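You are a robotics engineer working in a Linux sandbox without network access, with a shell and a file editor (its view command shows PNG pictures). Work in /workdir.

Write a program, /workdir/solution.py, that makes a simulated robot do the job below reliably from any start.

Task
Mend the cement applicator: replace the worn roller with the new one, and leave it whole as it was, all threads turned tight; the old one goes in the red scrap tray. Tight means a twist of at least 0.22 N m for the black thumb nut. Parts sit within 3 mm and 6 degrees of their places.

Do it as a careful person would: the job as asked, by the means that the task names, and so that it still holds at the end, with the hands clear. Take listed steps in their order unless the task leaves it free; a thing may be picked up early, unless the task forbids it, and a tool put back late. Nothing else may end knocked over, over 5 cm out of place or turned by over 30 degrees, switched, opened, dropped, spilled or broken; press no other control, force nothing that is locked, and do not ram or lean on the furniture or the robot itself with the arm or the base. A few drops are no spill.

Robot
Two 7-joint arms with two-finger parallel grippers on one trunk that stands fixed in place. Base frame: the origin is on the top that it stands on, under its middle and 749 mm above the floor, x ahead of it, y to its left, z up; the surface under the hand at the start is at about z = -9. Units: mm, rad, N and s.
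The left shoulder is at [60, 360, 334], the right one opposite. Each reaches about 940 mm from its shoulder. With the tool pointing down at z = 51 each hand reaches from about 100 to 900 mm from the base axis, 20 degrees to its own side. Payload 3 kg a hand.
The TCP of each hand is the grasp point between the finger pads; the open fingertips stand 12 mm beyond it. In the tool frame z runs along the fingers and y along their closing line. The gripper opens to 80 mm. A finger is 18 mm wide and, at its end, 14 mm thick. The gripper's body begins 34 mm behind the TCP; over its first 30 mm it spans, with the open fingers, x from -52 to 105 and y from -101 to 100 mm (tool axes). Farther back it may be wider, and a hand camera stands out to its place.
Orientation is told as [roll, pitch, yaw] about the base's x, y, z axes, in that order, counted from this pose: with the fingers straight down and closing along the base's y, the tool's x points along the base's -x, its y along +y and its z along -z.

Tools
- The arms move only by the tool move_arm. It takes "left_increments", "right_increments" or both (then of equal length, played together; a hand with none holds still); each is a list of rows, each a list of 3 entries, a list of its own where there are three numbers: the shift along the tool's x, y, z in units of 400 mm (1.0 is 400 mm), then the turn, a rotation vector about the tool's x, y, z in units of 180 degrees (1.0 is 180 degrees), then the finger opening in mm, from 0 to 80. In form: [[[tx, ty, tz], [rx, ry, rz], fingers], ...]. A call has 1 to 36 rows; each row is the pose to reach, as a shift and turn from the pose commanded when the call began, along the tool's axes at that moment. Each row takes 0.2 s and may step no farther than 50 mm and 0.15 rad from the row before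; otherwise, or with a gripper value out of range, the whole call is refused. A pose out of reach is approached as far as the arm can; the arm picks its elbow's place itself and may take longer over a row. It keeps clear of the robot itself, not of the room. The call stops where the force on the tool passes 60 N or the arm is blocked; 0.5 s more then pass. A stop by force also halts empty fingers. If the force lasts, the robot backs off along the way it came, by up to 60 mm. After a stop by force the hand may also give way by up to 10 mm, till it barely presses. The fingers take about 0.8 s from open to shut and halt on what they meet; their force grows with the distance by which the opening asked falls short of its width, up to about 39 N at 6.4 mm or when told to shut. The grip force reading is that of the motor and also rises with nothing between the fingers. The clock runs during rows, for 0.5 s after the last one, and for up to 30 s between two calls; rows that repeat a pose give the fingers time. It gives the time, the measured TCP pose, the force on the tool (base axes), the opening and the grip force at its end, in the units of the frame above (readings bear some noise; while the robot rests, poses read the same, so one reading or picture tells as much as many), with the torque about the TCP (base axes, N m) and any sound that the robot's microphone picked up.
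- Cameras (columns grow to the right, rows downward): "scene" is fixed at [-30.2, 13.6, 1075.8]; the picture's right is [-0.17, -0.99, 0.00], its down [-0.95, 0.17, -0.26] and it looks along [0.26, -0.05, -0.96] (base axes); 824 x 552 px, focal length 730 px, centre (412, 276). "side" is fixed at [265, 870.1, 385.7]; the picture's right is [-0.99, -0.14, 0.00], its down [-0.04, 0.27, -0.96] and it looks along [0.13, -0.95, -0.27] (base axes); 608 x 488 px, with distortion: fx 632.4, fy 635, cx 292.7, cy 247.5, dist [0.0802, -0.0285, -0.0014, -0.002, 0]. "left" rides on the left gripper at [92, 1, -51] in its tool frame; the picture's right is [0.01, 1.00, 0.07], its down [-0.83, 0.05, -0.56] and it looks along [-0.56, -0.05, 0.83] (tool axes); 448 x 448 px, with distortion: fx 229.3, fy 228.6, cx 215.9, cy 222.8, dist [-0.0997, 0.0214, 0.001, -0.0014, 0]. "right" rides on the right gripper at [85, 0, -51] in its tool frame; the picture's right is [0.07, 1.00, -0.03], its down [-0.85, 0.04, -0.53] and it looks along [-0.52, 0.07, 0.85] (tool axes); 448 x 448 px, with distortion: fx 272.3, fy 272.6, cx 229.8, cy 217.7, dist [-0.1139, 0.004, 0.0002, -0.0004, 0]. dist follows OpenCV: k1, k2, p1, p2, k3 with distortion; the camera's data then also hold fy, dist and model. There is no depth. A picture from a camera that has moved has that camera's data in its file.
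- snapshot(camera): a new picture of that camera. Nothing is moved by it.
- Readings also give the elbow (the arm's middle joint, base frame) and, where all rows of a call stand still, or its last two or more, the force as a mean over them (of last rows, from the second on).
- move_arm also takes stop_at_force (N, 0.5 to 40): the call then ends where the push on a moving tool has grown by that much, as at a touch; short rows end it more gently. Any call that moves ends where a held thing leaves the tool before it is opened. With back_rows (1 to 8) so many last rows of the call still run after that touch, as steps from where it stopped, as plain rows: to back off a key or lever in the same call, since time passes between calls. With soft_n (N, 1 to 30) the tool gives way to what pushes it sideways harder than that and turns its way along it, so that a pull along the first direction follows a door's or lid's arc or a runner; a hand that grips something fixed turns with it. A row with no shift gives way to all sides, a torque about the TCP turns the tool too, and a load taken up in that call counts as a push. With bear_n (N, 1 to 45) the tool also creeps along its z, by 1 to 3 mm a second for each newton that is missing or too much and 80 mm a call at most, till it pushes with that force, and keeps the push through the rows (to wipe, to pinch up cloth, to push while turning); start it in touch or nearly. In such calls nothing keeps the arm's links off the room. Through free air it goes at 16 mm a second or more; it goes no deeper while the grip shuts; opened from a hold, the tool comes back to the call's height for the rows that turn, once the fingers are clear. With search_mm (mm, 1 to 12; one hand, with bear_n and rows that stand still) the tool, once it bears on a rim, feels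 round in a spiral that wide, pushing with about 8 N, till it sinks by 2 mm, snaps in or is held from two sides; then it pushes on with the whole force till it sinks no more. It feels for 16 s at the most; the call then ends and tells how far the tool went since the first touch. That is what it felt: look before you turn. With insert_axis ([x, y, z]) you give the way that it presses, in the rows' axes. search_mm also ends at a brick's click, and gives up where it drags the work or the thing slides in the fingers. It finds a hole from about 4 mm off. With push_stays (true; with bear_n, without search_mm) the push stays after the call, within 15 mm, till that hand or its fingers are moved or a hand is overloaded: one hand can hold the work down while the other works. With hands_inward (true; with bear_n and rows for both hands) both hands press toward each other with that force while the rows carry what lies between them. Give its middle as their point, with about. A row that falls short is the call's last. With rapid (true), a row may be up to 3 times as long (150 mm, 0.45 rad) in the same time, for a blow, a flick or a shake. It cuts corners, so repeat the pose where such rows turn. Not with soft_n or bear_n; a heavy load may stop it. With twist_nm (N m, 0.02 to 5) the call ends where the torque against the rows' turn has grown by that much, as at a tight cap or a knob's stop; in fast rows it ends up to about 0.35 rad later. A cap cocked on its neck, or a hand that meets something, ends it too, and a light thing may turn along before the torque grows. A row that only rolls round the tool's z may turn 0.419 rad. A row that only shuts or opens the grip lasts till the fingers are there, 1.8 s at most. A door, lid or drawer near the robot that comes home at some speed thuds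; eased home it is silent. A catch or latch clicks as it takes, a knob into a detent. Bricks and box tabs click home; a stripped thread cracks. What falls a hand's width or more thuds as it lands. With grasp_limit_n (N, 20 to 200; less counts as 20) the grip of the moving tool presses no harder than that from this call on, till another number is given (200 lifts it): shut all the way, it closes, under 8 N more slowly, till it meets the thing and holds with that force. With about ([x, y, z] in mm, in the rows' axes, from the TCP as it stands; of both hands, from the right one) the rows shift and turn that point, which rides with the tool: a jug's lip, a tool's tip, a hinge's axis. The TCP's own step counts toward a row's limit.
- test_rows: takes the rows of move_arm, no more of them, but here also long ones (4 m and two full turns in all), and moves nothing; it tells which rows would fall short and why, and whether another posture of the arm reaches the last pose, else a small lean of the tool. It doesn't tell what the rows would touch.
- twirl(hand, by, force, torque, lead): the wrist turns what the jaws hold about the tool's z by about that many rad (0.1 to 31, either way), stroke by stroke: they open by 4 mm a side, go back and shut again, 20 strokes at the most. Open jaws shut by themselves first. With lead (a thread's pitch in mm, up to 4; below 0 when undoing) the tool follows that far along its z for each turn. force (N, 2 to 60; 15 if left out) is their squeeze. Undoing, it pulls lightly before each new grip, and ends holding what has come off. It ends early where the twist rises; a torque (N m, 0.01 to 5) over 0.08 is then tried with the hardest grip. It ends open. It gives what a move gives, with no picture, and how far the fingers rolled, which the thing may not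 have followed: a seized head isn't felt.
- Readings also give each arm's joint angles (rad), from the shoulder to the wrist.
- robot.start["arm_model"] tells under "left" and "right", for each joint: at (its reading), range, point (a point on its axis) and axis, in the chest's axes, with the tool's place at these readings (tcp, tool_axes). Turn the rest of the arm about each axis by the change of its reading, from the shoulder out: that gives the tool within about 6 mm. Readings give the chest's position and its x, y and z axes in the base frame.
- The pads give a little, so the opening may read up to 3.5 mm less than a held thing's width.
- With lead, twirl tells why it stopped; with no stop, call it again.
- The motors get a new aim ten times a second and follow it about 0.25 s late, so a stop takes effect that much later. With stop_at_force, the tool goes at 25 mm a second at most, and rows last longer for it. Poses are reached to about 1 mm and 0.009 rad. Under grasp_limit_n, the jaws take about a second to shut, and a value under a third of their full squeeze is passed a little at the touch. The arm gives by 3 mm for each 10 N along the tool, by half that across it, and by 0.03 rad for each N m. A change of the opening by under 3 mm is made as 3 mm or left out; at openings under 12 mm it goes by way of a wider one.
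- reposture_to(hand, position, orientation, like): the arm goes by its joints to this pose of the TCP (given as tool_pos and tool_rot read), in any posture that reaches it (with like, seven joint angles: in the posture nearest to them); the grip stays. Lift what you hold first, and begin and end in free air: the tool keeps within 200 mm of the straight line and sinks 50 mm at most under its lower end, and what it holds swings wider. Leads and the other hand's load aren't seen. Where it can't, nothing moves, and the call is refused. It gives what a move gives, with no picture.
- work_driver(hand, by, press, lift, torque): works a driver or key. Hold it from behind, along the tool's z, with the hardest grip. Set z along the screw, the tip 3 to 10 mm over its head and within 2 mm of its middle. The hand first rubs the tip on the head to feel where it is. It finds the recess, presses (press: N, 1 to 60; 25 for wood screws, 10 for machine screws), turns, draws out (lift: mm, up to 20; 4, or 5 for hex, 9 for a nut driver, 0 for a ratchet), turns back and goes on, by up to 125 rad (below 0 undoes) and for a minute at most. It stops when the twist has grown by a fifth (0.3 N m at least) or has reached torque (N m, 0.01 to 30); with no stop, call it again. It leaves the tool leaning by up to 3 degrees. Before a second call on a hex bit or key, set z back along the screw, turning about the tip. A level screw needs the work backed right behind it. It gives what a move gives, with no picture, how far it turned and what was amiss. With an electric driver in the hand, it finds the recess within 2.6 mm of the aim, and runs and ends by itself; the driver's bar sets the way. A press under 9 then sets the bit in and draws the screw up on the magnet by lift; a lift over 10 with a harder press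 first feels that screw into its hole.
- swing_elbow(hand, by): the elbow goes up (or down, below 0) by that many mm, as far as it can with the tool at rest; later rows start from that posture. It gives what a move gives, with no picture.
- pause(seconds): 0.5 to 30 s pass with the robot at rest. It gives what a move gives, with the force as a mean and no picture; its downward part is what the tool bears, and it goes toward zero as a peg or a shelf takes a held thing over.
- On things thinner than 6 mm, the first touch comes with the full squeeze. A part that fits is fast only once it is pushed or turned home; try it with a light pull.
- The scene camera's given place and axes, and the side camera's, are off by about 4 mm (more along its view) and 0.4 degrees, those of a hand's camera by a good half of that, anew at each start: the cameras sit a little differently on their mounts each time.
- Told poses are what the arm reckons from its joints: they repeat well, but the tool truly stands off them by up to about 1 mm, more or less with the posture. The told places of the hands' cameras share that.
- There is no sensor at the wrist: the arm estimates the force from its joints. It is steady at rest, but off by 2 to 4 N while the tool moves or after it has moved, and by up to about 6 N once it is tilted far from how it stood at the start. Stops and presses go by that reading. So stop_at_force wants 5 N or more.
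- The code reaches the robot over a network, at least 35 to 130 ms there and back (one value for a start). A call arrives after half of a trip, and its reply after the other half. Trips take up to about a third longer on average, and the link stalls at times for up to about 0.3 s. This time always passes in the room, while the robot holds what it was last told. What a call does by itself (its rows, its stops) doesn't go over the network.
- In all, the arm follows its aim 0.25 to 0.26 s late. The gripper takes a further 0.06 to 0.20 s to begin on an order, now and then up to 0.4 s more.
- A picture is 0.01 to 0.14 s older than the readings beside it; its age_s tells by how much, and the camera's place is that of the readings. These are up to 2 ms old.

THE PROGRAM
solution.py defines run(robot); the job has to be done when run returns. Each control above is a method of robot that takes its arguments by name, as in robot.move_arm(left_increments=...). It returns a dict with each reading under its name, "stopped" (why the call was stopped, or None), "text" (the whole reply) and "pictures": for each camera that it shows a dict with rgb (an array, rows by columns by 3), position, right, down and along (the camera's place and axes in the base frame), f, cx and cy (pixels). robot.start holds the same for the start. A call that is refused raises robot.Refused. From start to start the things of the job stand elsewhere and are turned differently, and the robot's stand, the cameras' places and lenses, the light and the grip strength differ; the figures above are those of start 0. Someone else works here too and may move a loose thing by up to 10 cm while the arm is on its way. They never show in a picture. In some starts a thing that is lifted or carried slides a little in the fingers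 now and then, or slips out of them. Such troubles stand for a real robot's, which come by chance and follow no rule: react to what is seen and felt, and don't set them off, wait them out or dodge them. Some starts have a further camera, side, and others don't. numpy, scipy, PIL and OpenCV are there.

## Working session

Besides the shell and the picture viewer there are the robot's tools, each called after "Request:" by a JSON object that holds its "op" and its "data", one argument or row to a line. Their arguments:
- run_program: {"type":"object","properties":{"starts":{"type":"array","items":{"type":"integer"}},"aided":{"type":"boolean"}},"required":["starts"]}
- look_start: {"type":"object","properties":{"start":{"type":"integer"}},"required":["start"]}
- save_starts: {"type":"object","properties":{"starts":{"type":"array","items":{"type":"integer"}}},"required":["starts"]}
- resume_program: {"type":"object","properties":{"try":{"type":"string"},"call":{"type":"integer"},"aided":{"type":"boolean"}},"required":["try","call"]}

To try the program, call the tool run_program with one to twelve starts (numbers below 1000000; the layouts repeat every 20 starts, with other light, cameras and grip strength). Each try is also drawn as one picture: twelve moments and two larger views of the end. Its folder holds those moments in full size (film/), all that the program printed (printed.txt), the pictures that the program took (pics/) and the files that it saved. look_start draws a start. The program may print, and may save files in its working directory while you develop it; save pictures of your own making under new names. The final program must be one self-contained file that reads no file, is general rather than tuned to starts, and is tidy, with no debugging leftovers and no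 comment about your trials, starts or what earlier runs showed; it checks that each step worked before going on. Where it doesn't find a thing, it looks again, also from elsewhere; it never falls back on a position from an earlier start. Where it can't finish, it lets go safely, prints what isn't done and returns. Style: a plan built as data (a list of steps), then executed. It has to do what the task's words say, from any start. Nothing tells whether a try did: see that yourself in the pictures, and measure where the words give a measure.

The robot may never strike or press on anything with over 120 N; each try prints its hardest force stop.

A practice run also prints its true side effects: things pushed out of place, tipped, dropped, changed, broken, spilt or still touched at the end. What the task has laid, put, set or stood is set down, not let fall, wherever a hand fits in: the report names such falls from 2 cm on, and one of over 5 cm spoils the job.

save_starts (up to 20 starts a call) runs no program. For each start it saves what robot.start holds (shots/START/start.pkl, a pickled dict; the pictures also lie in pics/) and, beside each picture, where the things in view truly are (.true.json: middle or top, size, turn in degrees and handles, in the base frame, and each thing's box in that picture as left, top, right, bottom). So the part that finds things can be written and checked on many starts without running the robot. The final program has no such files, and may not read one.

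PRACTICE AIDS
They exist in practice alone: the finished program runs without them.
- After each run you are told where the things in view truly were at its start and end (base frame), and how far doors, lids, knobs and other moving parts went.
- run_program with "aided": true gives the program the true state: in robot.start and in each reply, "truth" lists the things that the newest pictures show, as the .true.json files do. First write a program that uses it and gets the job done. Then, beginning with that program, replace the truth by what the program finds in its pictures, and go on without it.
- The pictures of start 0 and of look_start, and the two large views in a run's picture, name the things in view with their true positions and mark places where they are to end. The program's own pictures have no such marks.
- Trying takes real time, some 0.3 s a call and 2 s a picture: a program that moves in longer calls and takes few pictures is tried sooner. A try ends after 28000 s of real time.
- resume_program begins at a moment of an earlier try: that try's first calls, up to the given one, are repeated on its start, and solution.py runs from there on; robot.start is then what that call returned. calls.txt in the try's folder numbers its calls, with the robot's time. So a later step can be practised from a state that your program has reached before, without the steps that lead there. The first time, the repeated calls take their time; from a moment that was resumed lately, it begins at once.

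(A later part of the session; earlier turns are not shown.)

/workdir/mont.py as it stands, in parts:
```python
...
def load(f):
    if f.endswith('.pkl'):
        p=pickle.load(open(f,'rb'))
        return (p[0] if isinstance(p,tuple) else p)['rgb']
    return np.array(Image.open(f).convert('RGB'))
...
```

```bash
cd /workdir; grep -v ' > ' runs/013_start3/log.txt | cut -c1-240 | sed -n 9,16p; echo; grep -v ' > ' runs/013_start15/log.txt | cut -c1-220 | sed -n 5,200p | grep -v "go_to_nut\|lead': -1"
```

```text
  123.2 c57 v26 STEP take off right nut cpu 14
  131.0 c61 v28 < free_spot [172.5   47.5   -5.09] 
  148.9 c68 v29   < go_to_nut 1.52 [342.62 -49.92  86.98] y-6.4 zx0.0 zy0.0 marks n4 max0.94 last0.4 TRUE [342.0, -50.0, 87.0] y55.0 t0 err [ 0.62  0.08 -0.02]
  219.9 c69 v29   # twirl {'hand': 'left', 'by': -19, 'force': 30, 'lead': -1.25} fingers rolled: -17.104 | strokes: 6 [342.6, -50.4, 97.0] [-2.4, -1.1, -0.3] 47.1 j7 2.073
  222.0 c70 v29     # move_arm {} left hand out of reach, approached as far as the arm can: row 7 (row 7: the arm would meet the robot's body; short by 0.0 mm and 0.122 rad) [342.5, -51.0, 97.8] [0.6, 0.2, 0.4] 44.1 j7 2.072
  222.9 c72 v30     # move_arm {} left hand out of reach, approached as far as the arm can: row 1 (row 1: the arm would meet the robot's body; short by 0.0 mm and 0.105 rad) [342.6, -50.7, 97.6] [0.6, 0.2, 0.4] 44.1 j7 2.072
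  222.9 c72 v30   ! go_to_nut Refused('row 1 steps farther than a row can; nothing moved')
  222.9 c72 v30 ! spin_off Refused('row 1 steps farther than a row can; nothing moved')

  109.9 c49 v22 < free_spot [520.   302.5   -9.13] 
  109.9 c49 v22 STEP find new roller cpu 12
  121.7 c57 v26   < examine . [404.53 168.82  13.26] y-3.1 zx1.2 zy0.0 marks n6 max0.87 last0.8 TRUE [404.0, 169.0, 14.0] y-3.0 t11 err [ 0.53 -0.18 -0.74]
  121.7 c57 v26 < locate . 
  121.7 c57 v26 STEP take off right nut cpu 14
  129.2 c61 v28 < free_spot [517.5  302.5   -9.13] 
  342.9 c85 v32   < measure_in_hand . [-0.32  0.42 -5.02] y-0.0 zx0.3 zy-0.0 w30.4 marks n75 max0.79 last0.18 TRUE [326.0, -60.0, 136.0] y-180.0 t1 err [ 0.02 -0.21  0.27]
  342.9 c86 v32     < best_pose (left,[517.84 302.08   6.14] y-180.0 zx0.3 zy0.0) tests 1
  349.1 c88 v33     < measure_in_hand . [ 0.49  0.08 -5.63] y-0.0 zx1.0 zy-0.0 w30.4 marks n75 max0.76 last0.14 TRUE [517.0, 303.0, 51.0] y105.0 t0 err [ 0.43 -0.6  -0.94]
  353.1 c92 v34     < measure_in_hand . [ 0.83  0.22 -5.58] y-0.1 zx0.6 zy-0.0 w30.4 marks n75 max0.79 last0.12 TRUE [517.0, 302.0, 27.0] y105.0 t1 err [ 1.23  0.19 -0.6 ]
  353.1 c92 v34   < bring_over [517.5  302.5    1.12] y0.0 zx0.0 zy0.0 
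  358.4 c93 v34     # move_arm {'stop_at_force': 6.0} stopped in row 20 (left hand): touch [516.8, 302.1, 6.4] [-0.1, 0.3, 0.9] 30.4 j7 -0.562
  359.6 c94 v34     # move_arm {'stop_at_force': 6.0} stopped in row 3 (left hand): touch [516.9, 302.0, 6.4] [-0.1, 0.5, 1.0] 30.4 j7 -0.562
  359.6 c94 v34   < lower -0.31 F[-0.1, 0.5, 1.0] [516.9 302.    6.4] y-179.9 zx0.6 zy-0.3
  363.2 c97 v35 < confirm . [516.72 302.23   1.11] y1.2 zx0.0 zy0.0 marks n1 max0.96 last0.96 TRUE [517.0, 302.0, 1.0] y105.0 t0 err [-0.28  0.23  0.11]
  363.2 c97 v35 STEP take off left nut cpu 18
  370.6 c101 v37 < free_spot [522.5  400.    -9.13] 
  625.2 c125 v41   < measure_in_hand . [ 0.04  0.43 -5.92] y0.0 zx-0.5 zy-0.0 w29.1 marks n1 max0.8 last0.8 TRUE [335.0, 100.0, 136.0] y154.0 t0 err [-0.66 -0.59  0.08]
  625.2 c126 v41     < best_pose (left,[522.4  399.57   7.04] y180.0 zx-0.5 zy0.0) tests 2
  630.6 c128 v42     < measure_in_hand . [-0.23  0.37 -5.76] y0.0 zx-0.6 zy-0.0 w29.1 marks n75 max0.8 last0.1 TRUE [522.0, 399.0, 51.0] y113.0 t0 err [-0.09  0.38 -0.06]
  634.4 c132 v43     < measure_in_hand . [ 0.23  0.2  -5.67] y0.0 zx-0.4 zy-0.0 w29.1 marks n18 max0.81 last0.81 TRUE [522.0, 400.0, 27.0] y112.0 t1 err [ 0.71  0.   -0.46]
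  634.4 c132 v43   < bring_over [522.5  400.     1.12] y0.0 zx0.0 zy-0.0 
  639.1 c133 v43     # move_arm {'stop_at_force': 6.0} stopped in row 19 (left hand): touch [522.8, 399.4, 7.1] [-0.3, 1.3, 2.1] 29.1 j7 0.785
  640.4 c134 v43     # move_arm {'stop_at_force': 6.0} stopped in row 4 (left hand): touch [522.5, 399.4, 7.0] [-1.1, 1.2, 0.8] 29.1 j7 0.787
  640.4 c134 v43   < lower 0.22 F[-1.1, 1.2, 0.8] [522.5 399.4   7. ] y180.0 zx-0.4 zy0.0
  644.0 c137 v44 < confirm . [523.13 399.38   1.11] y0.8 zx0.0 zy0.0 marks n1 max0.98 last0.98 TRUE [522.0, 400.0, 1.0] y113.0 t0 err [ 1.13 -0.62  0.11]
  644.0 c137 v44 STEP take off right cap cpu 20
  651.9 c141 v46 < free_spot [357.5  505.    -9.13] 
  651.9 c142 v46   < best_pose (left,[331.93 -60.45  76.6 ] y177.0 zx-0.0 zy0.0) tests 3
  658.7 c144 v47   < confirm . [300.79 -59.14  67.88] y-2.8 zx0.0 zy-0.0 marks n1 max0.92 last0.92 TRUE [301.0, -59.0, 68.0] y-93.0 t0 err [-0.21 -0.14 -0.12]
  668.6 c152 v48   < confirm . [300.52 -58.96  67.91] y-3.0 zx0.0 zy-0.0 marks n1 max0.8 last0.8 TRUE [301.0, -59.0, 68.0] y-93.0 t0 err [-0.48  0.04 -0.09]
  673.3 c155 v49   < measure_in_hand . [-30.68   0.37  -8.36] y0.1 zx0.3 zy0.2 w25.5 marks n1 max0.9 last0.9 TRUE [301.0, -58.0, 103.0] y-93.0 t0 err [-0.21 -0.1  -0.02]
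  673.3 c155 v49 < pick left 
  673.3 c156 v49     < best_pose (left,[384.3  520.04   6.28] y-150.1 zx0.3 zy-0.2) tests 4
  681.3 c158 v50     < measure_in_hand . [-30.68   0.13  -7.91] y-0.2 zx-0.2 zy0.2 w25.5 marks n1 max0.82 last0.82 TRUE [355.0, 505.0, 48.0] y-60.0 t1 err [ 0.35 -0.22  0.31]
  684.6 c162 v51     < measure_in_hand . [-30.68   0.03  -7.93] y-0.1 zx-0.0 zy0.2 w25.5 marks n1 max0.86 last0.86 TRUE [357.0, 505.0, 24.0] y-60.0 t0 err [ 0.73  0.44 -0.47]
  684.6 c162 v51   < bring_over [357.5 505.   -1.9] y30.0 zx-0.0 zy-0.0 
  689.3 c163 v51     # move_arm {'stop_at_force': 6.0} stopped in row 20 (left hand): touch [384.1, 520.4, 6.9] [-0.7, 0.1, -2.2] 25.5 j7 1.077
  690.5 c164 v51     # move_arm {'stop_at_force': 6.0} stopped in row 3 (left hand): touch [384.1, 520.4, 6.8] [-0.1, 0.0, -1.6] 25.5 j7 1.079
  690.5 c164 v51   < lower 0.75 F[-0.1, 0.0, -1.6] [384.1 520.4   6.8] y-149.9 zx0.1 zy-0.1
  694.3 c167 v52 < confirm . [358.06 505.13  -1.9 ] y29.9 zx0.0 zy-0.0 marks n1 max0.97 last0.97 TRUE [357.0, 505.0, -1.0] y-60.0 t0 err [ 1.06  0.13 -0.9 ]
  694.3 c167 v52 STEP take off left cap cpu 20
  703.0 c171 v54 < free_spot [475.   485.    -9.13] 
  703.0 c172 v54   < best_pose (left,[340.35  99.6   76.6 ] y177.0 zx-0.0 zy0.0) tests 5
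  708.4 c174 v55   < confirm . [309.19 101.1   67.88] y-3.1 zx0.0 zy-0.0 marks n1 max0.9 last0.9 TRUE [309.0, 101.0, 68.0] y-93.0 t0 err [ 0.19  0.1  -0.12]
  716.2 c180 v56   < confirm . [308.72 101.13  67.89] y-3.0 zx0.0 zy-0.0 marks n1 max0.84 last0.84 TRUE [309.0, 101.0, 68.0] y-93.0 t0 err [-0.28  0.13 -0.11]
  720.7 c183 v57   < measure_in_hand . [-31.52  -0.07  -7.81] y0.4 zx-0.4 zy-0.2 w25.5 marks n1 max0.87 last0.87 TRUE [309.0, 102.0, 103.0] y-93.0 t0 err [-0.53 -0.44 -0.03]
  720.7 c183 v57 < pick left 
  720.7 c184 v57     < best_pose (left,[502.34 500.57   6.14] y-150.4 zx-0.4 zy0.2) tests 6
  726.8 c186 v58     < measure_in_hand . [-31.23  -0.28  -9.95] y0.4 zx2.9 zy-0.2 w25.5 marks n1 max0.86 last0.86 TRUE [473.0, 485.0, 45.0] y-60.0 t4 err [-0.07  0.1   0.06]
  730.0 c190 v59     < measure_in_hand . [-31.37   0.04 -10.53] y0.2 zx3.6 zy-0.2 w25.5 marks n1 max0.88 last0.88 TRUE [475.0, 485.0, 22.0] y-60.0 t1 err [-0.29  0.26  0.22]
  730.0 c190 v59   < bring_over [475.  485.   -1.9] y30.0 zx-0.0 zy0.0 
  734.6 c191 v59     # move_arm {'stop_at_force': 6.0} stopped in row 20 (left hand): touch [503.1, 501.2, 7.6] [-0.7, 2.0, -3.6] 25.5 j7 1.065
  735.8 c192 v59     # move_arm {'stop_at_force': 6.0} stopped in row 3 (left hand): touch [503.0, 500.6, 7.5] [-2.2, 1.3, -3.1] 25.5 j7 1.065
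  735.8 c192 v59   < lower 0.85 F[-2.2, 1.3, -3.1] [503.  500.6   7.5] y-150.2 zx3.4 zy0.2
  739.4 c195 v60 < confirm . [476.2  485.34  -1.9 ] y30.1 zx0.0 zy-0.0 marks n1 max0.96 last0.96 TRUE [475.0, 485.0, -1.0] y-60.0 t0 err [ 1.2   0.34 -0.9 ]
  739.4 c195 v60 STEP scrap worn roller cpu 21
  751.1 c200 v62 < find_tray . ([ 327.06 -240.2    30.87] y77.2 zx0.0 zy0.0,[125.72  71.26])
  751.1 c201 v62   < best_pose (right,[304.6   21.53  56.56] y-93.0 zx-0.0 zy0.0) tests 7
  758.9 c203 v63   < confirm . [304.53  21.7   52.56] y87.0 zx-0.0 zy-0.0 marks n1 max0.93 last0.93 TRUE [305.0, 21.0, 53.0] y-93.0 t0 err [-0.47  0.7  -0.44]
  768.6 c211 v64   < confirm . [304.79  22.14  52.56] y87.0 zx0.0 zy-0.0 marks n1 max0.9 last0.9 TRUE [305.0, 21.0, 53.0] y-93.0 t0 err [-0.21  1.14 -0.44]
  773.5 c214 v65   < measure_in_hand . [-0.13 -0.24 -4.18] y0.1 zx-0.2 zy0.0 w46.0 marks n1 max0.81 last0.81 TRUE [304.0, 22.0, 88.0] y-93.0 t0 err [ 0.55 -0.25 -0.18]
  773.5 c214 v65 < pick right 
  773.5 c215 v65   < best_pose (right,[ 326.85 -240.04   22.67] y-102.9 zx-0.2 zy0.0) tests 8
  778.2 c217 v66   < measure_in_hand . [ 0.1  -0.27 -4.15] y0.0 zx-0.0 zy-0.0 w46.0 marks n1 max0.83 last0.83 TRUE [327.0, -240.0, 99.0] y-103.0 t1 err [ 0.37 -0.04 -0.75]
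  781.5 c221 v67   < measure_in_hand . [-0.3   0.   -4.12] y0.0 zx0.1 zy-0.0 w46.0 marks n1 max0.85 last0.85 TRUE [327.0, -241.0, 73.0] y-103.0 t0 err [-0.44  0.19  0.28]
  781.5 c221 v67 < bring_over [ 327.06 -240.2    18.49] y77.2 zx-0.0 zy-0.0 
  781.5 c222 v68 < tray_is_below True 
  790.8 c224 v68   # move_arm {'stop_at_force': 6.0} stopped in row 4 (right hand): touch [326.5, -239.8, 23.1] [1.2, -0.2, -1.7] 46.0 j7 -2.037
  791.9 c225 v68   # move_arm {'stop_at_force': 6.0} stopped in row 3 (right hand): touch [326.3, -240.2, 23.0] [-0.1, -1.3, -1.5] 46.0 j7 -2.035
  791.9 c225 v68 < lower 0.39 F[-0.1, -1.3, -1.5] [ 326.3 -240.2   23. ] y-102.9 zx0.2 zy-0.4
  806.0 c233 v71     < examine . [ 322.12 -239.19   17.06] y77.3 zx0.5 zy0.0 marks n15 max0.71 last0.7 TRUE [322.0, -240.0, 19.0] y-103.0 t11 err [ 0.12  0.81 -1.94]
  806.0 c233 v71   < locate . 
  806.0 c233 v71 < is_in_tray True 
  806.0 c233 v71 STEP seat new roller cpu 25
  823.3 c240 v74     < examine . [404.47 168.32  12.8 ] y-3.1 zx1.2 zy0.0 marks n5 max0.88 last0.79 TRUE [404.0, 169.0, 14.0] y-3.0 t11 err [ 0.47 -0.68 -1.2 ]
  823.3 c240 v74   < locate . 
  823.3 c241 v74   < best_pose (left,[420.52 168.66  21.06] y176.9 zx-1.2 zy-8.6) tests 9
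  831.4 c243 v75   < confirm . [403.59 168.01  12.82] y-3.0 zx1.2 zy0.0 marks n1 max0.9 last0.9 TRUE [404.0, 169.0, 14.0] y-3.0 t11 err [-0.41 -0.99 -1.18]
  838.7 c247 v75   # move_arm {'stop_at_force': 6.0} stopped in row 16 (left hand): touch [419.5, 169.0, 22.4] [-1.1, -0.1, -0.9] 60.1 j7 1.312
  842.4 c252 v76   < confirm . [403.37 167.82  12.85] y-3.0 zx1.2 zy0.0 marks n1 max0.54 last0.54 TRUE [404.0, 169.0, 14.0] y-3.0 t11 err [-0.63 -1.18 -1.15]
  847.1 c255 v77   < measure_in_hand . [-16.69   0.31  -7.48] y0.1 zx-1.5 zy-0.0 w46.0 marks n1 max0.83 last0.83 TRUE [404.0, 168.0, 47.0] y-3.0 t13 err [-1.11 -0.21 -0.89]
  847.1 c255 v77 < pick left 
  847.1 c256 v77   < best_pose (left,[303.97   4.76  60.6 ] y86.8 zx-1.5 zy0.0) tests 10
  853.5 c258 v78   < measure_in_hand . [-16.6    0.14  -7.58] y0.1 zx-1.5 zy-0.0 w46.0 marks n75 max0.78 last0.21 TRUE [305.0, 21.0, 124.0] y-93.0 t20 err [ 0.75 -0.07 -0.69]
  857.7 c262 v79   < measure_in_hand . [-16.74   0.24  -7.91] y0.1 zx-1.5 zy-0.0 w46.0 marks n75 max0.79 last0.16 TRUE [305.0, 22.0, 97.0] y-93.0 t21 err [ 0.66 -0.1  -0.19]
  857.7 c262 v79 < bring_over [305.19  21.2   52.67] y-93.0 zx0.0 zy0.0 
  865.8 c263 v79   # move_arm {'stop_at_force': 6.0} stopped in row 32 (left hand): touch [304.2, 5.2, 60.9] [-0.1, 1.7, -0.6] 46.0 j7 0.216
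  867.0 c264 v79   # move_arm {'stop_at_force': 6.0} stopped in row 3 (left hand): touch [304.2, 5.3, 61.1] [0.0, 1.4, -0.5] 46.0 j7 0.216
  867.0 c264 v79 < lower 0.09 F[0.0, 1.4, -0.5] [304.2   5.3  61.1] y86.9 zx-1.4 zy0.2
  870.5 c267 v80 < check_seat . (0.97,0.01) marks n1 max0.89 last0.89 TRUE [305.0, 21.0, 53.0] y-93.0 t20 err [0.28 1.06 0.12]
  870.5 c267 v80 STEP seat left cap cpu 31
  882.3 c273 v83     < examine . [476.07 485.09  -1.9 ] y30.1 zx0.0 zy0.0 marks n23 max1.0 last0.93 TRUE [475.0, 485.0, -1.0] y-60.0 t0 err [ 1.07  0.09 -0.9 ]
  882.3 c273 v83   < locate . 
  882.3 c274 v83   < best_pose (left,[502.9  500.62   6.82] y-150.0 zx-0.0 zy0.0) tests 11
  889.0 c276 v84   < confirm . [475.87 485.2   -1.9 ] y30.0 zx0.0 zy-0.0 marks n1 max0.97 last0.97 TRUE [475.0, 485.0, -1.0] y-60.0 t0 err [ 0.87  0.2  -0.9 ]
  899.0 c284 v85   < confirm . [475.54 485.01  -1.88] y30.0 zx0.0 zy-0.0 marks n1 max0.82 last0.82 TRUE [475.0, 485.0, -1.0] y-60.0 t0 err [ 0.54  0.01 -0.88]
  903.8 c287 v86   < measure_in_hand . [-31.2    0.34  -7.28] y-0.2 zx-0.2 zy0.1 w25.5 marks n1 max0.89 last0.89 TRUE [476.0, 485.0, 34.0] y-60.0 t0 err [-0.41  0.13  0.42]
  903.8 c287 v86 < pick left 
  903.8 c288 v86   < best_pose (left,[340.53  99.37  75.26] y177.2 zx-0.2 zy-0.1) tests 12
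  909.7 c290 v87   < measure_in_hand . [-30.48   0.41  -9.39] y-0.3 zx3.0 zy0.1 w25.5 marks n1 max0.92 last0.92 TRUE [311.0, 101.0, 121.0] y-93.0 t4 err [ 0.38 -0.61  0.64]
  913.0 c294 v88   < measure_in_hand . [-30.79   0.39  -9.47] y-0.1 zx3.6 zy0.1 w25.5 marks n1 max0.92 last0.92 TRUE [309.0, 101.0, 99.0] y-93.0 t0 err [-0.11  0.13 -0.03]
  913.0 c294 v88 < bring_over [309.4  101.23  67.88] y-3.0 zx-0.0 zy0.0 
  918.2 c295 v88   # move_arm {'stop_at_force': 6.0} stopped in row 23 (left hand): touch [340.4, 98.7, 76.3] [0.4, 1.7, -2.1] 25.5 j7 1.211
  919.3 c296 v88   # move_arm {'stop_at_force': 6.0} stopped in row 3 (left hand): touch [340.6, 98.9, 76.0] [-0.1, 0.3, -3.7] 25.5 j7 1.211
  919.3 c296 v88 < lower 0.58 F[-0.1, 0.3, -3.7] [340.6  98.9  76. ] y177.0 zx3.6 zy-0.1
  922.9 c299 v89 < check_seat . (1.46,0.03) marks n1 max0.95 last0.95 TRUE [309.0, 101.0, 68.0] y-93.0 t0 err [ 1.17 -0.35 -1.22]
  922.9 c299 v89 STEP seat right cap cpu 35
  931.7 c305 v92     < examine . [358.18 504.99  -1.9 ] y29.9 zx0.0 zy0.0 marks n18 max1.0 last0.94 TRUE [357.0, 505.0, -1.0] y-60.0 t0 err [ 1.18 -0.01 -0.9 ]
  931.7 c305 v92   < locate . 
  931.7 c306 v92   < best_pose (left,[385.05 520.44   6.82] y-150.1 zx-0.0 zy0.0) tests 13
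  938.4 c308 v93   < confirm . [358.05 504.93  -1.9 ] y29.8 zx0.0 zy-0.0 marks n1 max0.96 last0.96 TRUE [357.0, 505.0, -1.0] y-60.0 t0 err [ 1.05 -0.07 -0.9 ]
  948.1 c316 v94   < confirm . [357.83 504.95  -1.87] y29.8 zx0.0 zy-0.0 marks n1 max0.73 last0.73 TRUE [357.0, 505.0, -1.0] y-60.0 t0 err [ 0.83 -0.05 -0.87]
  952.8 c319 v95   < measure_in_hand . [-31.32   0.42  -7.39] y-0.1 zx-0.2 zy-0.1 w25.5 marks n1 max0.82 last0.82 TRUE [358.0, 505.0, 34.0] y-60.0 t0 err [-0.24  0.21  0.21]
  952.8 c319 v95 < pick left 
  952.8 c320 v95   < best_pose (left,[332.22 -60.83  75.37] y177.1 zx-0.2 zy0.1) tests 14
  960.6 c322 v96   < measure_in_hand . [-31.82   0.08  -7.5 ] y-0.2 zx0.2 zy-0.1 w25.5 marks n1 max0.87 last0.87 TRUE [301.0, -59.0, 126.0] y-93.0 t1 err [-0.74  0.2  -0.56]
  963.8 c326 v97   < measure_in_hand . [-31.91   0.07  -7.69] y-0.2 zx0.2 zy-0.1 w25.5 marks n1 max0.91 last0.91 TRUE [301.0, -59.0, 98.0] y-93.0 t0 err [-0.49 -0.   -0.1 ]
  963.8 c326 v97 < bring_over [300.98 -58.82  67.88] y-3.0 zx-0.0 zy0.0 
  969.2 c327 v97   # move_arm {'stop_at_force': 6.0} stopped in row 23 (left hand): touch [332.4, -60.4, 75.7] [-1.4, 1.4, -3.7] 25.5 j7 1.752
  970.3 c328 v97   # move_arm {'stop_at_force': 6.0} stopped in row 3 (left hand): touch [332.7, -60.7, 75.9] [-0.3, 1.0, -3.0] 25.5 j7 1.752
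  970.3 c328 v97 < lower 0.47 F[-0.3, 1.0, -3.0] [332.7 -60.7  75.9] y177.3 zx0.2 zy0.1
  973.9 c331 v98 < check_seat . (0.58,0.02) marks n1 max0.9 last0.9 TRUE [301.0, -59.0, 68.0] y-93.0 t0 err [0.36 0.08 0.3 ]
  973.9 c331 v98 STEP screw on left nut cpu 38
  983.5 c337 v101       < examine . [523.66 400.19  -1.99] y-0.6 zx0.7 zy5.9 marks n16 max0.96 last0.92 TRUE [522.0, 400.0, 1.0] y113.0 t0 err [ 1.66  0.19 -2.99]
  983.5 c337 v101     < locate . 
  983.5 c338 v101     < best_pose (left,[523.58 399.53   4.48] y-120.7 zx-5.4 zy2.4) tests 15
  991.3 c340 v102     < confirm . [524.51 402.33  -1.98] y-2.7 zx0.7 zy5.9 marks n1 max0.77 last0.77 TRUE [522.0, 400.0, 1.0] y113.0 t0 err [ 2.51  2.33 -2.98]
  998.4 c344 v102     # move_arm {'stop_at_force': 6.0} stopped in row 15 (left hand): touch [524.3, 401.4, 6.1] [-0.8, 0.0, 1.7] 43.9 j7 1.918
  999.6 c345 v102     # move_arm {'stop_at_force': 6.0} stopped in row 1 (left hand): touch [524.3, 401.1, 6.2] [-0.3, 1.1, 1.6] 43.9 j7 1.92
 1002.7 c349 v103     ! confirm Trouble('the left nut is not where it was')
 1002.7 c349 v103   ! pick Trouble('the left nut is not where it was')
 1002.7 c349 v103 ! start_nut Trouble('the left nut is not where it was')
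 1015.5 c356 v106       < examine . [523.75 400.31   1.12] y-3.8 zx0.0 zy0.0 marks n17 max1.0 last0.92 TRUE [522.0, 400.0, 1.0] y113.0 t0 err [1.75 0.31 0.12]
 1015.5 c356 v106     < locate . 
 1015.5 c357 v106     < best_pose (left,[523.75 400.31   7.62] y176.2 zx-0.0 zy0.0) tests 16
 1022.5 c359 v107     < confirm . [523.17 399.86   1.12] y-4.4 zx0.0 zy-0.0 marks n1 max0.98 last0.98 TRUE [522.0, 400.0, 1.0] y113.0 t0 err [ 1.17 -0.14  0.12]
 1032.2 c367 v108     < confirm . [523.19 399.7    1.13] y-3.9 zx0.0 zy-0.0 marks n1 max0.9 last0.9 TRUE [522.0, 400.0, 1.0] y113.0 t0 err [ 1.19 -0.3   0.13]
 1036.7 c370 v109     < measure_in_hand . [-0.11  0.23 -6.33] y0.7 zx-0.2 zy0.0 w29.4 marks n59 max0.81 last0.81 TRUE [523.0, 401.0, 37.0] y112.0 t0 err [ 0.14 -0.17 -0.73]
 1036.7 c370 v109   < pick left 
 1036.7 c371 v109     < best_pose (left,[335.05  99.64 100.95] y163.3 zx-0.2 zy-0.0) tests 17
 1042.7 c373 v110     < measure_in_hand . [-0.31 -0.08 -6.25] y0.7 zx-0.7 zy0.0 w29.4 marks n1 max0.86 last0.86 TRUE [335.0, 99.0, 127.0] y100.0 t0 err [ 0.39 -0.28  0.15]
 1045.9 c377 v111     < measure_in_hand . [-0.1  -0.01 -6.01] y0.7 zx-0.3 zy-0.0 w29.4 marks n1 max0.83 last0.83 TRUE [335.0, 101.0, 103.0] y100.0 t0 err [-0.54 -0.63  0.28]
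 1045.9 c377 v111   < bring_over [335.04  99.88  94.63] y-16.0 zx-0.0 zy-0.0 
 1047.9 c378 v111     # move_arm {'stop_at_force': 6.0} stopped in row 7 (left hand): touch [334.5, 99.7, 101.8] [-0.5, -0.9, 3.0] 29.1 j7 1.374
 1049.0 c379 v111     # move_arm {'stop_at_force': 6.0} stopped in row 3 (left hand): touch [334.5, 99.7, 101.8] [0.3, -0.3, 1.5] 29.1 j7 1.372
 1049.0 c379 v111   < lower 1.16 F[0.3, -0.3, 1.5] [334.5  99.7 101.8] y163.5 zx-0.4 zy-0.1
 1080.7 c380 v111   # twirl {'hand': 'left', 'by': 9, 'force': 30, 'lead': 1.25} fingers rolled: 9.006 | strokes: 4 [334.9, 99.7, 99.6] [-0.9, -0.7, -0.2] 45.2 j7 -1.405
 1080.7 c380 v111 < start_nut left 
 1158.6 c386 v112 # twirl {'hand': 'left', 'by': 19, 'force': 30, 'lead': 1.25} fingers rolled: 19.007 | strokes: 7 [334.9, 99.1, 95.0] [-1.3, 0.2, 1.0] 48.4 j7 -1.991
 1255.9 c393 v113 # twirl {'hand': 'left', 'by': 19, 'force': 30, 'lead': 1.25} fingers rolled: 18.012 | strokes: 9 | stopped: it turns too hard, or the strokes slip, at about 0.81 N m [334.5, 98.5, 90.7] [-0.4, -0.5, 0.
 1283.7 c399 v114 # twirl {'hand': 'left', 'by': 19, 'force': 30, 'lead': 1.25} fingers rolled: 0.244 | strokes: 3 | stopped: it turns too hard, or the strokes slip, at about 0.47 N m [335.3, 99.1, 92.1] [-1.7, 0.8, 0.1]
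 1310.0 c405 v115 # twirl {'hand': 'left', 'by': 19, 'force': 30, 'lead': 1.25} fingers rolled: 0.471 | strokes: 3 | stopped: it turns too hard, or the strokes slip, at about 0.78 N m [334.8, 99.2, 91.8] [0.5, 0.5, 1.5] 
 1330.4 c411 v116 # twirl {'hand': 'left', 'by': 3, 'force': 30, 'lead': 1.25, 'torque': 0.4} fingers rolled: 0.628 | strokes: 2 | stopped: the twist at the wrist rose to the torque asked for [334.5, 99.5, 91.7] [-1.1, -
 1332.2 c412 v116 STEP screw on right nut cpu 45
 1340.8 c418 v119       < examine . [517.86 302.61  -1.52] y-4.2 zx2.2 zy3.6 marks n16 max0.97 last0.93 TRUE [517.0, 302.0, 1.0] y105.0 t0 err [ 0.86  0.61 -2.52]
 1340.8 c418 v119     < locate . 
 1340.8 c419 v119     < best_pose (left,[517.58 302.22   4.96] y-124.1 zx-4.3 zy-0.1) tests 18
 1349.5 c421 v120     < confirm . [517.99 303.89  -1.52] y-6.1 zx2.2 zy3.6 marks n1 max0.83 last0.83 TRUE [517.0, 302.0, 1.0] y105.0 t0 err [ 0.99  1.89 -2.52]
 1358.3 c428 v121     ! confirm Trouble('the right nut is not where it was')
 1358.3 c428 v121   ! pick Trouble('the right nut is not where it was')
 1358.3 c428 v121 ! start_nut Trouble('the right nut is not where it was')
 1371.5 c435 v124       < examine . [517.2  302.87  -1.15] y-7.4 zx-0.9 zy2.6 marks n20 max1.0 last0.97 TRUE [517.0, 302.0, 1.0] y105.0 t0 err [ 0.2   0.87 -2.15]
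 1371.5 c435 v124     < locate . 
 1371.5 c436 v124     < best_pose (left,[517.27 302.56   5.35] y112.6 zx2.7 zy0.5) tests 19
 1380.6 c438 v125     < confirm . [517.27 301.16  -1.14] y-7.9 zx-0.9 zy2.6 marks n1 max0.81 last0.81 TRUE [517.0, 302.0, 1.0] y105.0 t0 err [ 0.27 -0.84 -2.14]
 1390.4 c446 v126     ! confirm Trouble('the right nut is not where it was')
 1390.4 c446 v126   ! pick Trouble('the right nut is not where it was')
 1390.4 c446 v126 ! start_nut Trouble('the right nut is not where it was')
 1402.7 c453 v129       < examine . [517.06 302.91  -1.18] y-4.9 zx-0.5 zy1.2 marks n22 max1.0 last0.91 TRUE [517.0, 302.0, 1.0] y105.0 t0 err [ 0.06  0.91 -2.18]
 1402.7 c453 v129     < locate . 
 1402.7 c454 v129     < best_pose (left,[517.11 302.77   5.32] y145.1 zx1.1 zy0.8) tests 20
 1410.0 c456 v130     < confirm . [517.96 301.65  -1.17] y-5.2 zx-0.5 zy1.2 marks n1 max0.96 last0.96 TRUE [517.0, 302.0, 1.0] y105.0 t0 err [ 0.96 -0.35 -2.17]
 1419.7 c464 v131     ! confirm Trouble('the right nut is not where it was')
 1419.7 c464 v131   ! pick Trouble('the right nut is not where it was')
 1419.7 c464 v131 ! start_nut Trouble('the right nut is not where it was')
 1430.8 c471 v134       < examine . [517.15 302.77  -1.04] y-7.7 zx-0.3 zy0.9 marks n23 max1.0 last0.93 TRUE [517.0, 302.0, 1.0] y105.0 t0 err [ 0.15  0.77 -2.04]
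 1430.8 c471 v134     < locate . 
 1430.8 c472 v134     < best_pose (left,[517.17 302.66   5.46] y142.3 zx0.7 zy0.7) tests 21
```

```bash
cd /workdir && grep -v ' > ' runs/013_start10/log.txt | cut -c1-220 | sed -n '/STEP scrap/,$p' | head -50; head -4 runs/013_start10/reach.txt | cut -c1-300;  grep -v ' > ' runs/013_start0/log.txt | cut -c1-220 | sed -n '/STEP take off left cap/,$p' | head -24
```

```text
  682.4 c197 v61 STEP scrap worn roller cpu 19
  687.5 c198 v61 # move_arm {} stops so far: 1, the hardest at 112 N [331.1, 618.8, 332.0] [2.1, -2.5, 0.0] 36.1 j7 -0.192
  692.9 c199 v61   # move_arm {} stops so far: 1, the hardest at 112 N [429.7, -130.5, 399.1] [0.8, -2.5, 0.0] 80.0 j7 0.415
  695.6 c201 v62   # move_arm {} stops so far: 1, the hardest at 112 N [366.2, -269.1, 400.3] [1.0, 0.6, -0.8] 80.0 j7 0.166
  695.6 c202 v63 < find_tray . ([ 275.45 -270.17   36.33] y79.0 zx0.0 zy0.0,[120.8   62.75])
  695.6 c203 v63   < best_pose (right,[267.64  13.87  58.92] y-94.9 zx-0.0 zy0.0) tests 7
  703.4 c204 v63   # move_arm {} stops so far: 1, the hardest at 112 N [267.8, 14.1, 129.7] [0.6, -0.2, 0.4] 58.0 j7 -0.384
  703.4 c205 v64   < confirm . [267.66  12.65  54.95] y85.0 zx0.0 zy0.0 marks n1 max0.83 last0.83 TRUE [268.0, 14.0, 55.0] y-95.0 t0 err [-0.34 -1.35 -0.05]
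  704.7 c206 v64   # move_arm {} stops so far: 1, the hardest at 112 N [267.4, 13.2, 104.9] [-0.6, -1.2, 0.8] 58.0 j7 -0.309
  705.7 c207 v64   # move_arm {} stops so far: 1, the hardest at 112 N [268.3, 12.8, 104.0] [-0.9, -0.9, 0.8] 58.0 j7 -0.307
  706.7 c208 v64   # move_arm {} stops so far: 1, the hardest at 112 N [267.5, 12.6, 104.1] [-0.2, -1.0, 0.2] 58.0 j7 -0.279
  710.3 c209 v64   # move_arm {'stop_at_force': 6.0} stops so far: 1, the hardest at 112 N [267.9, 13.1, 59.0] [1.0, -1.4, 1.6] 58.0 j7 -0.133
  711.3 c210 v64   # move_arm {} stops so far: 1, the hardest at 112 N [267.9, 12.9, 59.0] [1.0, -1.4, 1.6] 58.0 j7 -0.133
  712.3 c211 v64   # move_arm {} stops so far: 1, the hardest at 112 N [267.9, 12.9, 59.0] [1.0, -1.4, 1.7] 58.0 j7 -0.141
  713.3 c212 v64   # move_arm {} stops so far: 1, the hardest at 112 N [267.8, 11.6, 58.9] [1.4, -0.6, 0.1] 58.0 j7 -0.159
  713.3 c213 v65   < confirm . [267.28  11.74  55.02] y85.1 zx0.0 zy0.0 marks n1 max0.8 last0.8 TRUE [268.0, 14.0, 55.0] y-95.0 t0 err [-0.72 -2.26  0.02]
  715.0 c214 v65   # move_arm {} stops so far: 1, the hardest at 112 N [267.3, 11.9, 58.5] [1.3, -1.4, 1.7] 43.7 j7 -0.157
  718.0 c215 v65   # move_arm {'stop_at_force': 35} stops so far: 1, the hardest at 112 N [267.7, 11.7, 94.5] [-0.8, -0.6, -5.2] 43.7 j7 -0.274
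  718.0 c216 v66   < measure_in_hand . [ 2.03 -0.03 -4.01] y0.0 zx-0.8 zy-0.0 w43.7 marks n5 max0.85 last0.85 TRUE [268.0, 13.0, 91.0] y-95.0 t0 err [-0.1   0.75 -0.49]
  718.0 c216 v66 < pick right 
  718.0 c217 v66   ! best_pose Trouble('no pose of the hand for the worn roller is clear and in reach')
  718.0 c217 v66 ! bring_over Trouble('no pose of the hand for the worn roller is clear and in reach')
  720.6 c218 v66   # move_arm {'stop_at_force': 25} stops so far: 1, the hardest at 112 N [268.2, 11.7, 138.9] [-0.3, -1.2, -4.4] 43.7 j7 -0.421
  720.6 c219 v66       < best_pose (right,[ 442.91 -349.97   22.69] y180.0 zx-0.8 zy0.0) tests 9
  726.1 c220 v66       # move_arm {} stops so far: 1, the hardest at 112 N [442.1, -350.4, 73.1] [-0.9, -0.4, -2.6] 44.4 j7 0.08
  726.1 c221 v67       < measure_in_hand . [ 3.    0.09 -4.02] y2.6 zx1.4 zy-0.0 w44.4 marks n75 max0.77 last0.19 TRUE [445.0, -350.0, 70.0] y-177.0 t3 err [ 0.15 -0.32 -0.88]
  728.4 c222 v67       # move_arm {} stops so far: 1, the hardest at 112 N [441.7, -350.3, 48.2] [-1.1, 0.5, -3.2] 44.4 j7 0.141
  729.3 c223 v67       # move_arm {} stops so far: 1, the hardest at 112 N [441.8, -349.7, 48.0] [-0.6, -0.2, -3.1] 44.4 j7 0.122
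  730.3 c224 v67       # move_arm {} stops so far: 1, the hardest at 112 N [442.8, -349.9, 47.5] [-1.1, -0.2, -3.7] 44.4 j7 0.122
  730.3 c225 v68       < measure_in_hand . [ 3.73  0.28 -3.77] y2.6 zx1.7 zy-0.0 w44.4 marks n75 max0.79 last0.2 TRUE [445.0, -350.0, 44.0] y-180.0 t1 err [ 1.45  0.22 -0.36]
  730.3 c225 v68     < bring_over [ 445.   -350.     18.71] y0.0 zx-0.0 zy-0.0 
  736.2 c226 v68       # move_arm {'stop_at_force': 6.0} stops so far: 1, the hardest at 112 N | stopped in row 21 (right hand): touch [441.9, -350.6, 22.6] [-0.1, -0.6, -3.5] 44.4 j7 0.136
  737.2 c227 v68       # move_arm {'stop_at_force': 6.0} stops so far: 1, the hardest at 112 N | stopped in row 2 (right hand): touch [441.6, -349.9, 22.6] [-0.2, -0.7, -2.1] 44.4 j7 0.145
  737.2 c227 v68     < lower 0.00 F[-0.2, -0.7, -2.1] [ 441.6 -349.9   22.6] y177.4 zx1.8 zy-0.2
  738.6 c228 v68       # move_arm {} stops so far: 1, the hardest at 112 N [441.6, -349.9, 22.5] [-0.5, -1.2, 0.5] 56.4 j7 0.145
  740.8 c229 v68       # move_arm {} stops so far: 1, the hardest at 112 N [443.3, -349.3, 87.1] [-0.5, -0.7, -1.5] 56.4 j7 0.096
  745.0 c230 v68   # move_arm {} stops so far: 1, the hardest at 112 N [430.0, -131.6, 400.6] [0.4, -2.0, -1.6] 80.0 j7 0.405
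  747.7 c232 v69   # move_arm {} stops so far: 1, the hardest at 112 N [365.8, -268.1, 400.6] [0.3, -1.4, -0.3] 80.0 j7 0.162
  747.7 c233 v70 < find_tray . ([ 275.   -270.49   36.33] y79.0 zx0.0 zy0.0,[121.31  62.93])
  751.2 c234 v70       # move_arm {} stops so far: 1, the hardest at 112 N [460.6, -423.9, 220.0] [-0.3, -1.0, 0.1] 80.0 j7 -0.002
  753.7 c236 v71       # move_arm {} stops so far: 1, the hardest at 112 N [554.5, -346.6, 315.4] [-1.0, -1.7, -0.7] 80.0 j7 0.009
  756.2 c238 v72       # move_arm {} stops so far: 1, the hardest at 112 N [455.7, -275.6, 220.0] [-0.5, -1.8, 0.6] 80.0 j7 0.007
  756.2 c239 v73     < examine . [ 443.75 -345.37   17.76] y-0.2 zx0.2 zy0.0 marks n5 max0.9 last0.88 TRUE [444.0, -346.0, 18.0] y180.0 t11 err [-0.25  0.63 -0.24]
  756.2 c239 v73   < locate . 
  756.2 c239 v73 < is_in_tray False 
  760.1 c240 v73       # move_arm {} stops so far: 1, the hardest at 112 N [460.2, -419.0, 219.5] [-0.6, -0.7, -0.2] 80.0 j7 -0.007
  762.6 c242 v74       # move_arm {} stops so far: 1, the hardest at 112 N [553.6, -340.3, 313.8] [-1.0, -2.9, -2.2] 80.0 j7 0.012
  765.1 c244 v75       # move_arm {} stops so far: 1, the hardest at 112 N [453.3, -271.2, 220.0] [-0.7, -1.4, 1.2] 80.0 j7 -0.003
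  765.1 c245 v76     < examine . [ 443.59 -345.42   18.17] y-0.1 zx0.2 zy0.0 marks n5 max0.88 last0.83 TRUE [444.0, -346.0, 18.0] y180.0 t11 err [-0.41  0.58  0.17]
  765.1 c245 v76   < locate . 
217 right hand would fall short: row 7, 8, 9 (row 7: joint 4 at its end (1 is at the shoulder); short by 41.0 mm and 0.0 rad; another posture of the arm reaches the last pose)
258 right hand would fall short: row 10, 11 (row 10: joint 4 at its end (1 is at the shoulder); short by 27.0 mm and 0.0 rad; another posture of the arm reaches the last pose)
349 right hand would fall short: row 10, 11 (row 10: joint 4 at its end (1 is at the shoulder); short by 26.0 mm and 0.0 rad; another posture of the arm reaches the last pose)
  674.9 c166 v52 STEP take off left cap cpu 18
  682.8 c170 v54 < free_spot [360.   500.    -8.98] 
  682.8 c171 v54   < best_pose (left,[365.8   90.26  70.65] y179.2 zx-0.0 zy0.0) tests 5
  688.4 c173 v55   < confirm . [336.16  90.73  62.44] y-0.8 zx0.0 zy0.0 marks n1 max0.95 last0.95 TRUE [336.0, 91.0, 62.0] y-91.0 t0 err [ 0.16 -0.27  0.44]
  697.1 c180 v56   < confirm . [336.17  90.71  62.45] y-0.5 zx0.0 zy-0.0 marks n1 max0.91 last0.91 TRUE [336.0, 91.0, 62.0] y-91.0 t0 err [ 0.17 -0.29  0.45]
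  701.7 c183 v57   < measure_in_hand . [-30.36  -0.04  -7.68] y-0.2 zx-0.2 zy-0.0 w23.8 marks n1 max0.95 last0.95 TRUE [335.0, 91.0, 97.0] y-91.0 t0 err [ 0.38 -0.24  0.87]
  701.7 c183 v57 < pick left 
  701.7 c184 v57     < best_pose (left,[386.19 515.28   5.53] y-149.8 zx-0.2 zy0.0) tests 6
  706.9 c185 v57     # move_arm {} heard: thud | stopped in row 23 (left hand): the held thing left the tool; the commanded pose is now the measured one [386.6, 515.0, 162.8] [-0.7, 0.1, 0.2] 0.0 j7 0.906
  706.9 c185 v57   ! bring_over Dropped('the left cap slipped out of the fingers')
  706.9 c185 v57 ! set_down Dropped('the left cap slipped out of the fingers')
  721.9 c193 v61   < examine . [304.87  -9.86  13.33] y89.2 zx-0.5 zy-12.4 marks n34 max0.82 last0.53 TRUE [453.0, 440.0, -2.0] y-90.0 t0 err [-148.13 -449.86   15.33]
  721.9 c193 v61 < locate . 
  730.0 c197 v63 < free_spot [560.   477.5   -8.98] 
  740.8 c203 v66     < examine . [304.24  -9.5   10.79] y89.2 zx1.1 zy-4.6 marks n26 max0.64 last0.51 TRUE [453.0, 440.0, -2.0] y-90.0 t0 err [-148.76 -449.5    12.79]
  740.8 c203 v66   < locate . 
  740.8 c203 v66   ! best_pose Trouble('no pose of the hand for the left cap is clear and in reach')
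  740.8 c203 v66 ! pick Trouble('no pose of the hand for the left cap is clear and in reach')
  750.9 c209 v69   < examine . [304.72  -8.49  12.53] y89.3 zx0.5 zy-11.7 marks n26 max0.85 last0.54 TRUE [453.0, 440.0, -2.0] y-90.0 t0 err [-148.28 -448.49   14.53]
  750.9 c209 v69 < locate . 
  759.0 c213 v71 < free_spot [560.   477.5   -8.98] 
  769.8 c219 v74     < examine . [304.62  -8.45  12.6 ] y89.3 zx0.2 zy-11.8 marks n26 max0.68 last0.55 TRUE [453.0, 440.0, -2.0] y-90.0 t0 err [-148.38 -448.45   14.6 ]
  769.8 c219 v74   < locate . 
  769.8 c219 v74   ! best_pose Trouble('no pose of the hand for the left cap is clear and in reach')
```

View /workdir/runs/013_start10/film.png

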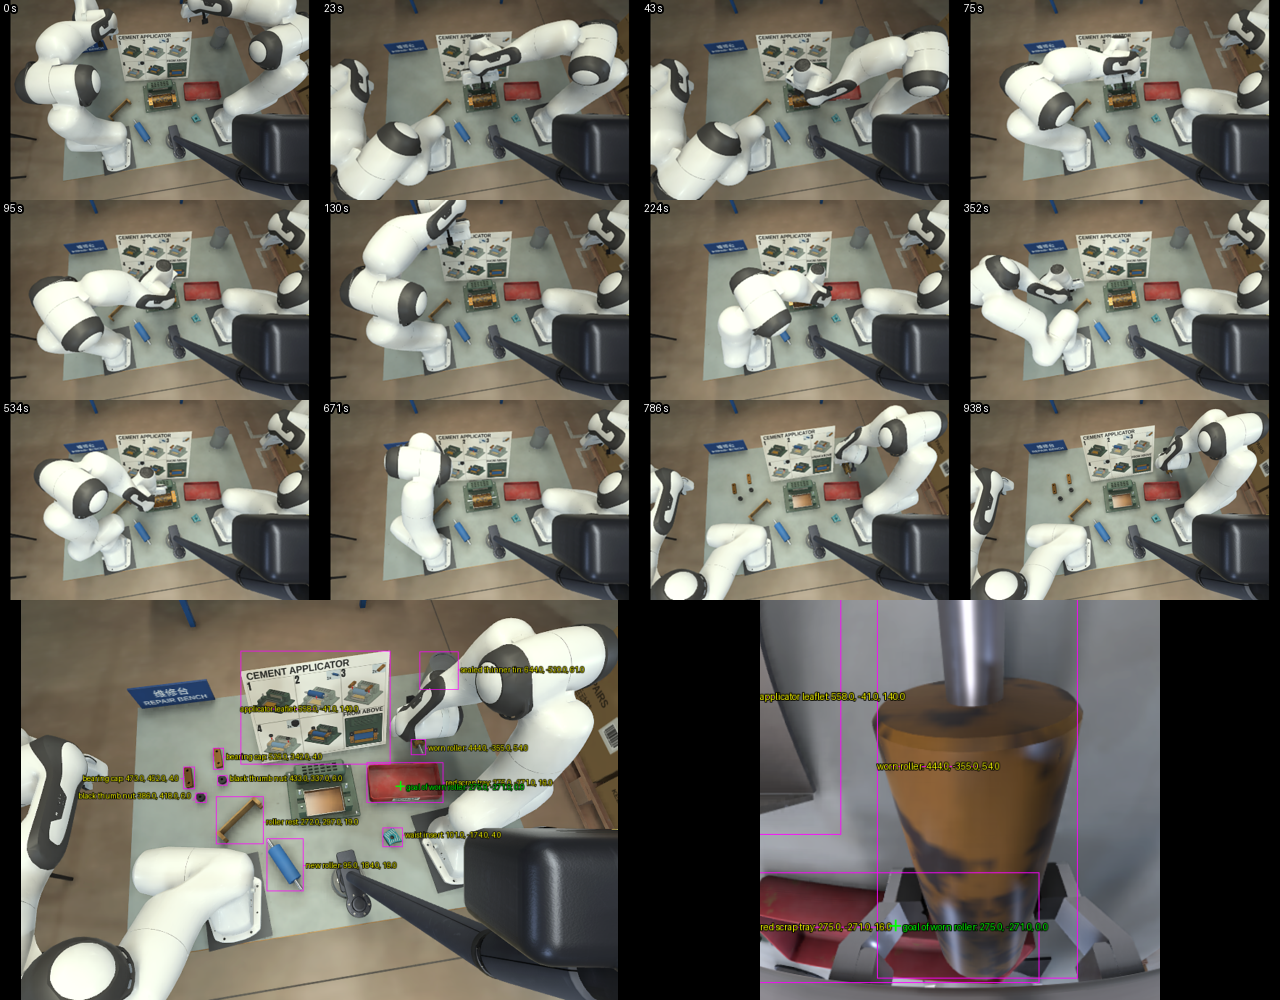

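```bash
cd /workdir && grep -n -B12 -m1 "stops so far: 1" runs/013_start10/log.txt | cut -c1-330; grep -n -B8 -m1 "stops so far: 2" runs/013_start10/log.txt | cut -c1-330; python3 - <<'E'
import pickle
f=open('runs/013_start10/views.pkl','rb'); n=0; last=None
while True:
    try: v=pickle.load(f)
    except EOFError: break
    n+=1
    t=[t for t in v['truth'] if 'leaflet' in t['name']]
    if t and t[0]['centre']!=last: last=t[0]['centre']; print(n,t[0]['centre'],t[0]['yaw'],t[0]['size'],t[0].get('tilt'),v['tool'][:3,3],v['hand'])
E
grep -h "heard" runs/013_start*/log.txt | cut -c1-200
```

```text
41-  352.5 c97 v35     # move_arm {'stop_at_force': 6.0} stopped in row 19 (left hand): touch [432.6, 337.7, 12.4] [0.0, -1.0, -1.3] 29.4 j7 1.019
42-  353.7 c98 v35     # move_arm {'stop_at_force': 6.0} stopped in row 3 (left hand): touch [432.8, 337.5, 12.4] [0.7, 0.1, -1.4] 29.4 j7 1.021
43-  353.7 c98 v35   < lower 0.55 F[0.7, 0.1, -1.4] [432.8 337.5  12.4] y-180.0 zx-0.6 zy0.1
44-  353.7 c98 v35   > release left loose 
45-  357.3 c100 v35 > confirm left right nut 6 
46-  357.3 c101 v36 < confirm . [433.39 337.72   6.04] y-0.5 zx0.0 zy0.0 marks n1 max0.98 last0.98 TRUE [433.0, 337.0, 6.0] y-132.0 t0 err [0.39 0.72 0.04]
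47-  357.3 c101 v36 STEP take off left nut cpu 16
48-  357.3 c101 v36 > free_spot left left nut 
49-  365.1 c105 v38 < free_spot [385.   417.5   -3.67] 
50-  365.1 c105 v38 > spin_off left left nut 
51-  365.1 c105 v38   > go_to_nut left left nut -1 
52-  382.9 c112 v39   < go_to_nut 0.58 [298.55  87.52  86.52] y-4.9 zx0.0 zy0.0 marks n4 max0.96 last0.35 TRUE [298.0, 87.0, 87.0] y18.0 t0 err [ 0.55  0.52 -0.48]
53:  451.6 c113 v39   # twirl {'hand': 'left', 'by': -19, 'force': 30, 'lead': -1.25} stops so far: 1, the hardest at 112 N | stopped: the force on the tool passed its limit at 112 N (the readings are from after the stop); the commanded pose is now the measured one | fingers rolled: -16.232 | strokes: 6 [298.7, 87.5, 99.6] [-0.7
310-  811.0 c274 v82       # move_arm {} stops so far: 1, the hardest at 112 N [458.1, -349.8, 47.8] [0.6, -0.5, -2.9] 43.7 j7 0.073
311-  812.0 c275 v82       # move_arm {} stops so far: 1, the hardest at 112 N [458.0, -349.9, 47.5] [0.5, -1.1, -3.2] 43.7 j7 0.059
312-  813.0 c276 v82       # move_arm {} stops so far: 1, the hardest at 112 N [458.1, -350.1, 49.0] [-0.2, -1.5, -4.6] 43.7 j7 0.038
313-  813.0 c276 v82       > measure_in_hand right 
314-  813.0 c277 v83       < measure_in_hand . [-13.66   0.11  -4.26] y-0.2 zx-0.5 zy0.0 w43.7 marks n75 max0.78 last0.15 TRUE [444.0, -350.0, 45.0] y-180.0 t19 err [ 0.46 -0.03 -0.33]
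315-  813.0 c277 v83     < bring_over [ 445.   -350.     18.71] y0.0 zx0.0 zy0.0 
316-  813.0 c277 v83     > lower right [ 445.   -350.     18.71] y0.0 zx0.0 zy0.0 
317-  817.9 c278 v83       # move_arm {'stop_at_force': 6.0} stops so far: 1, the hardest at 112 N | stopped in row 17 (right hand): touch [458.7, -350.2, 27.5] [-0.7, -0.7, -3.9] 43.7 j7 0.038
318:  819.1 c279 v83       # move_arm {'stop_at_force': 6.0} stops so far: 2, the hardest at 112 N | stopped in row 3 (right hand): the force on the tool passed its limit at 60 N (the readings are from after the stop); the commanded pose is now the measured one [458.8, -349.9, 27.2] [0.5, -0.7, -4.2] 43.7 j7 0.04
1 [545.0, -6.0, 140.0] -100.0 [454.0, 208.0, 287.0] 0 [ 429.5 -129.8  400.5] right
67 [557.0, -41.0, 140.0] -94.0 [454.0, 208.0, 287.0] 0 [ 442.1 -350.4   73.1] right
86 [558.0, -41.0, 140.0] -93.0 [454.0, 208.0, 287.0] 0 [ 430.5 -129.4  400.3] right
  706.9 c185 v57     # move_arm {} heard: thud | stopped in row 23 (left hand): the held thing left the tool; the commanded pose is now the measured one [386.6, 515.0, 162.8] [-0.7, 0.1, 0.2] 0.0 j7 0
```

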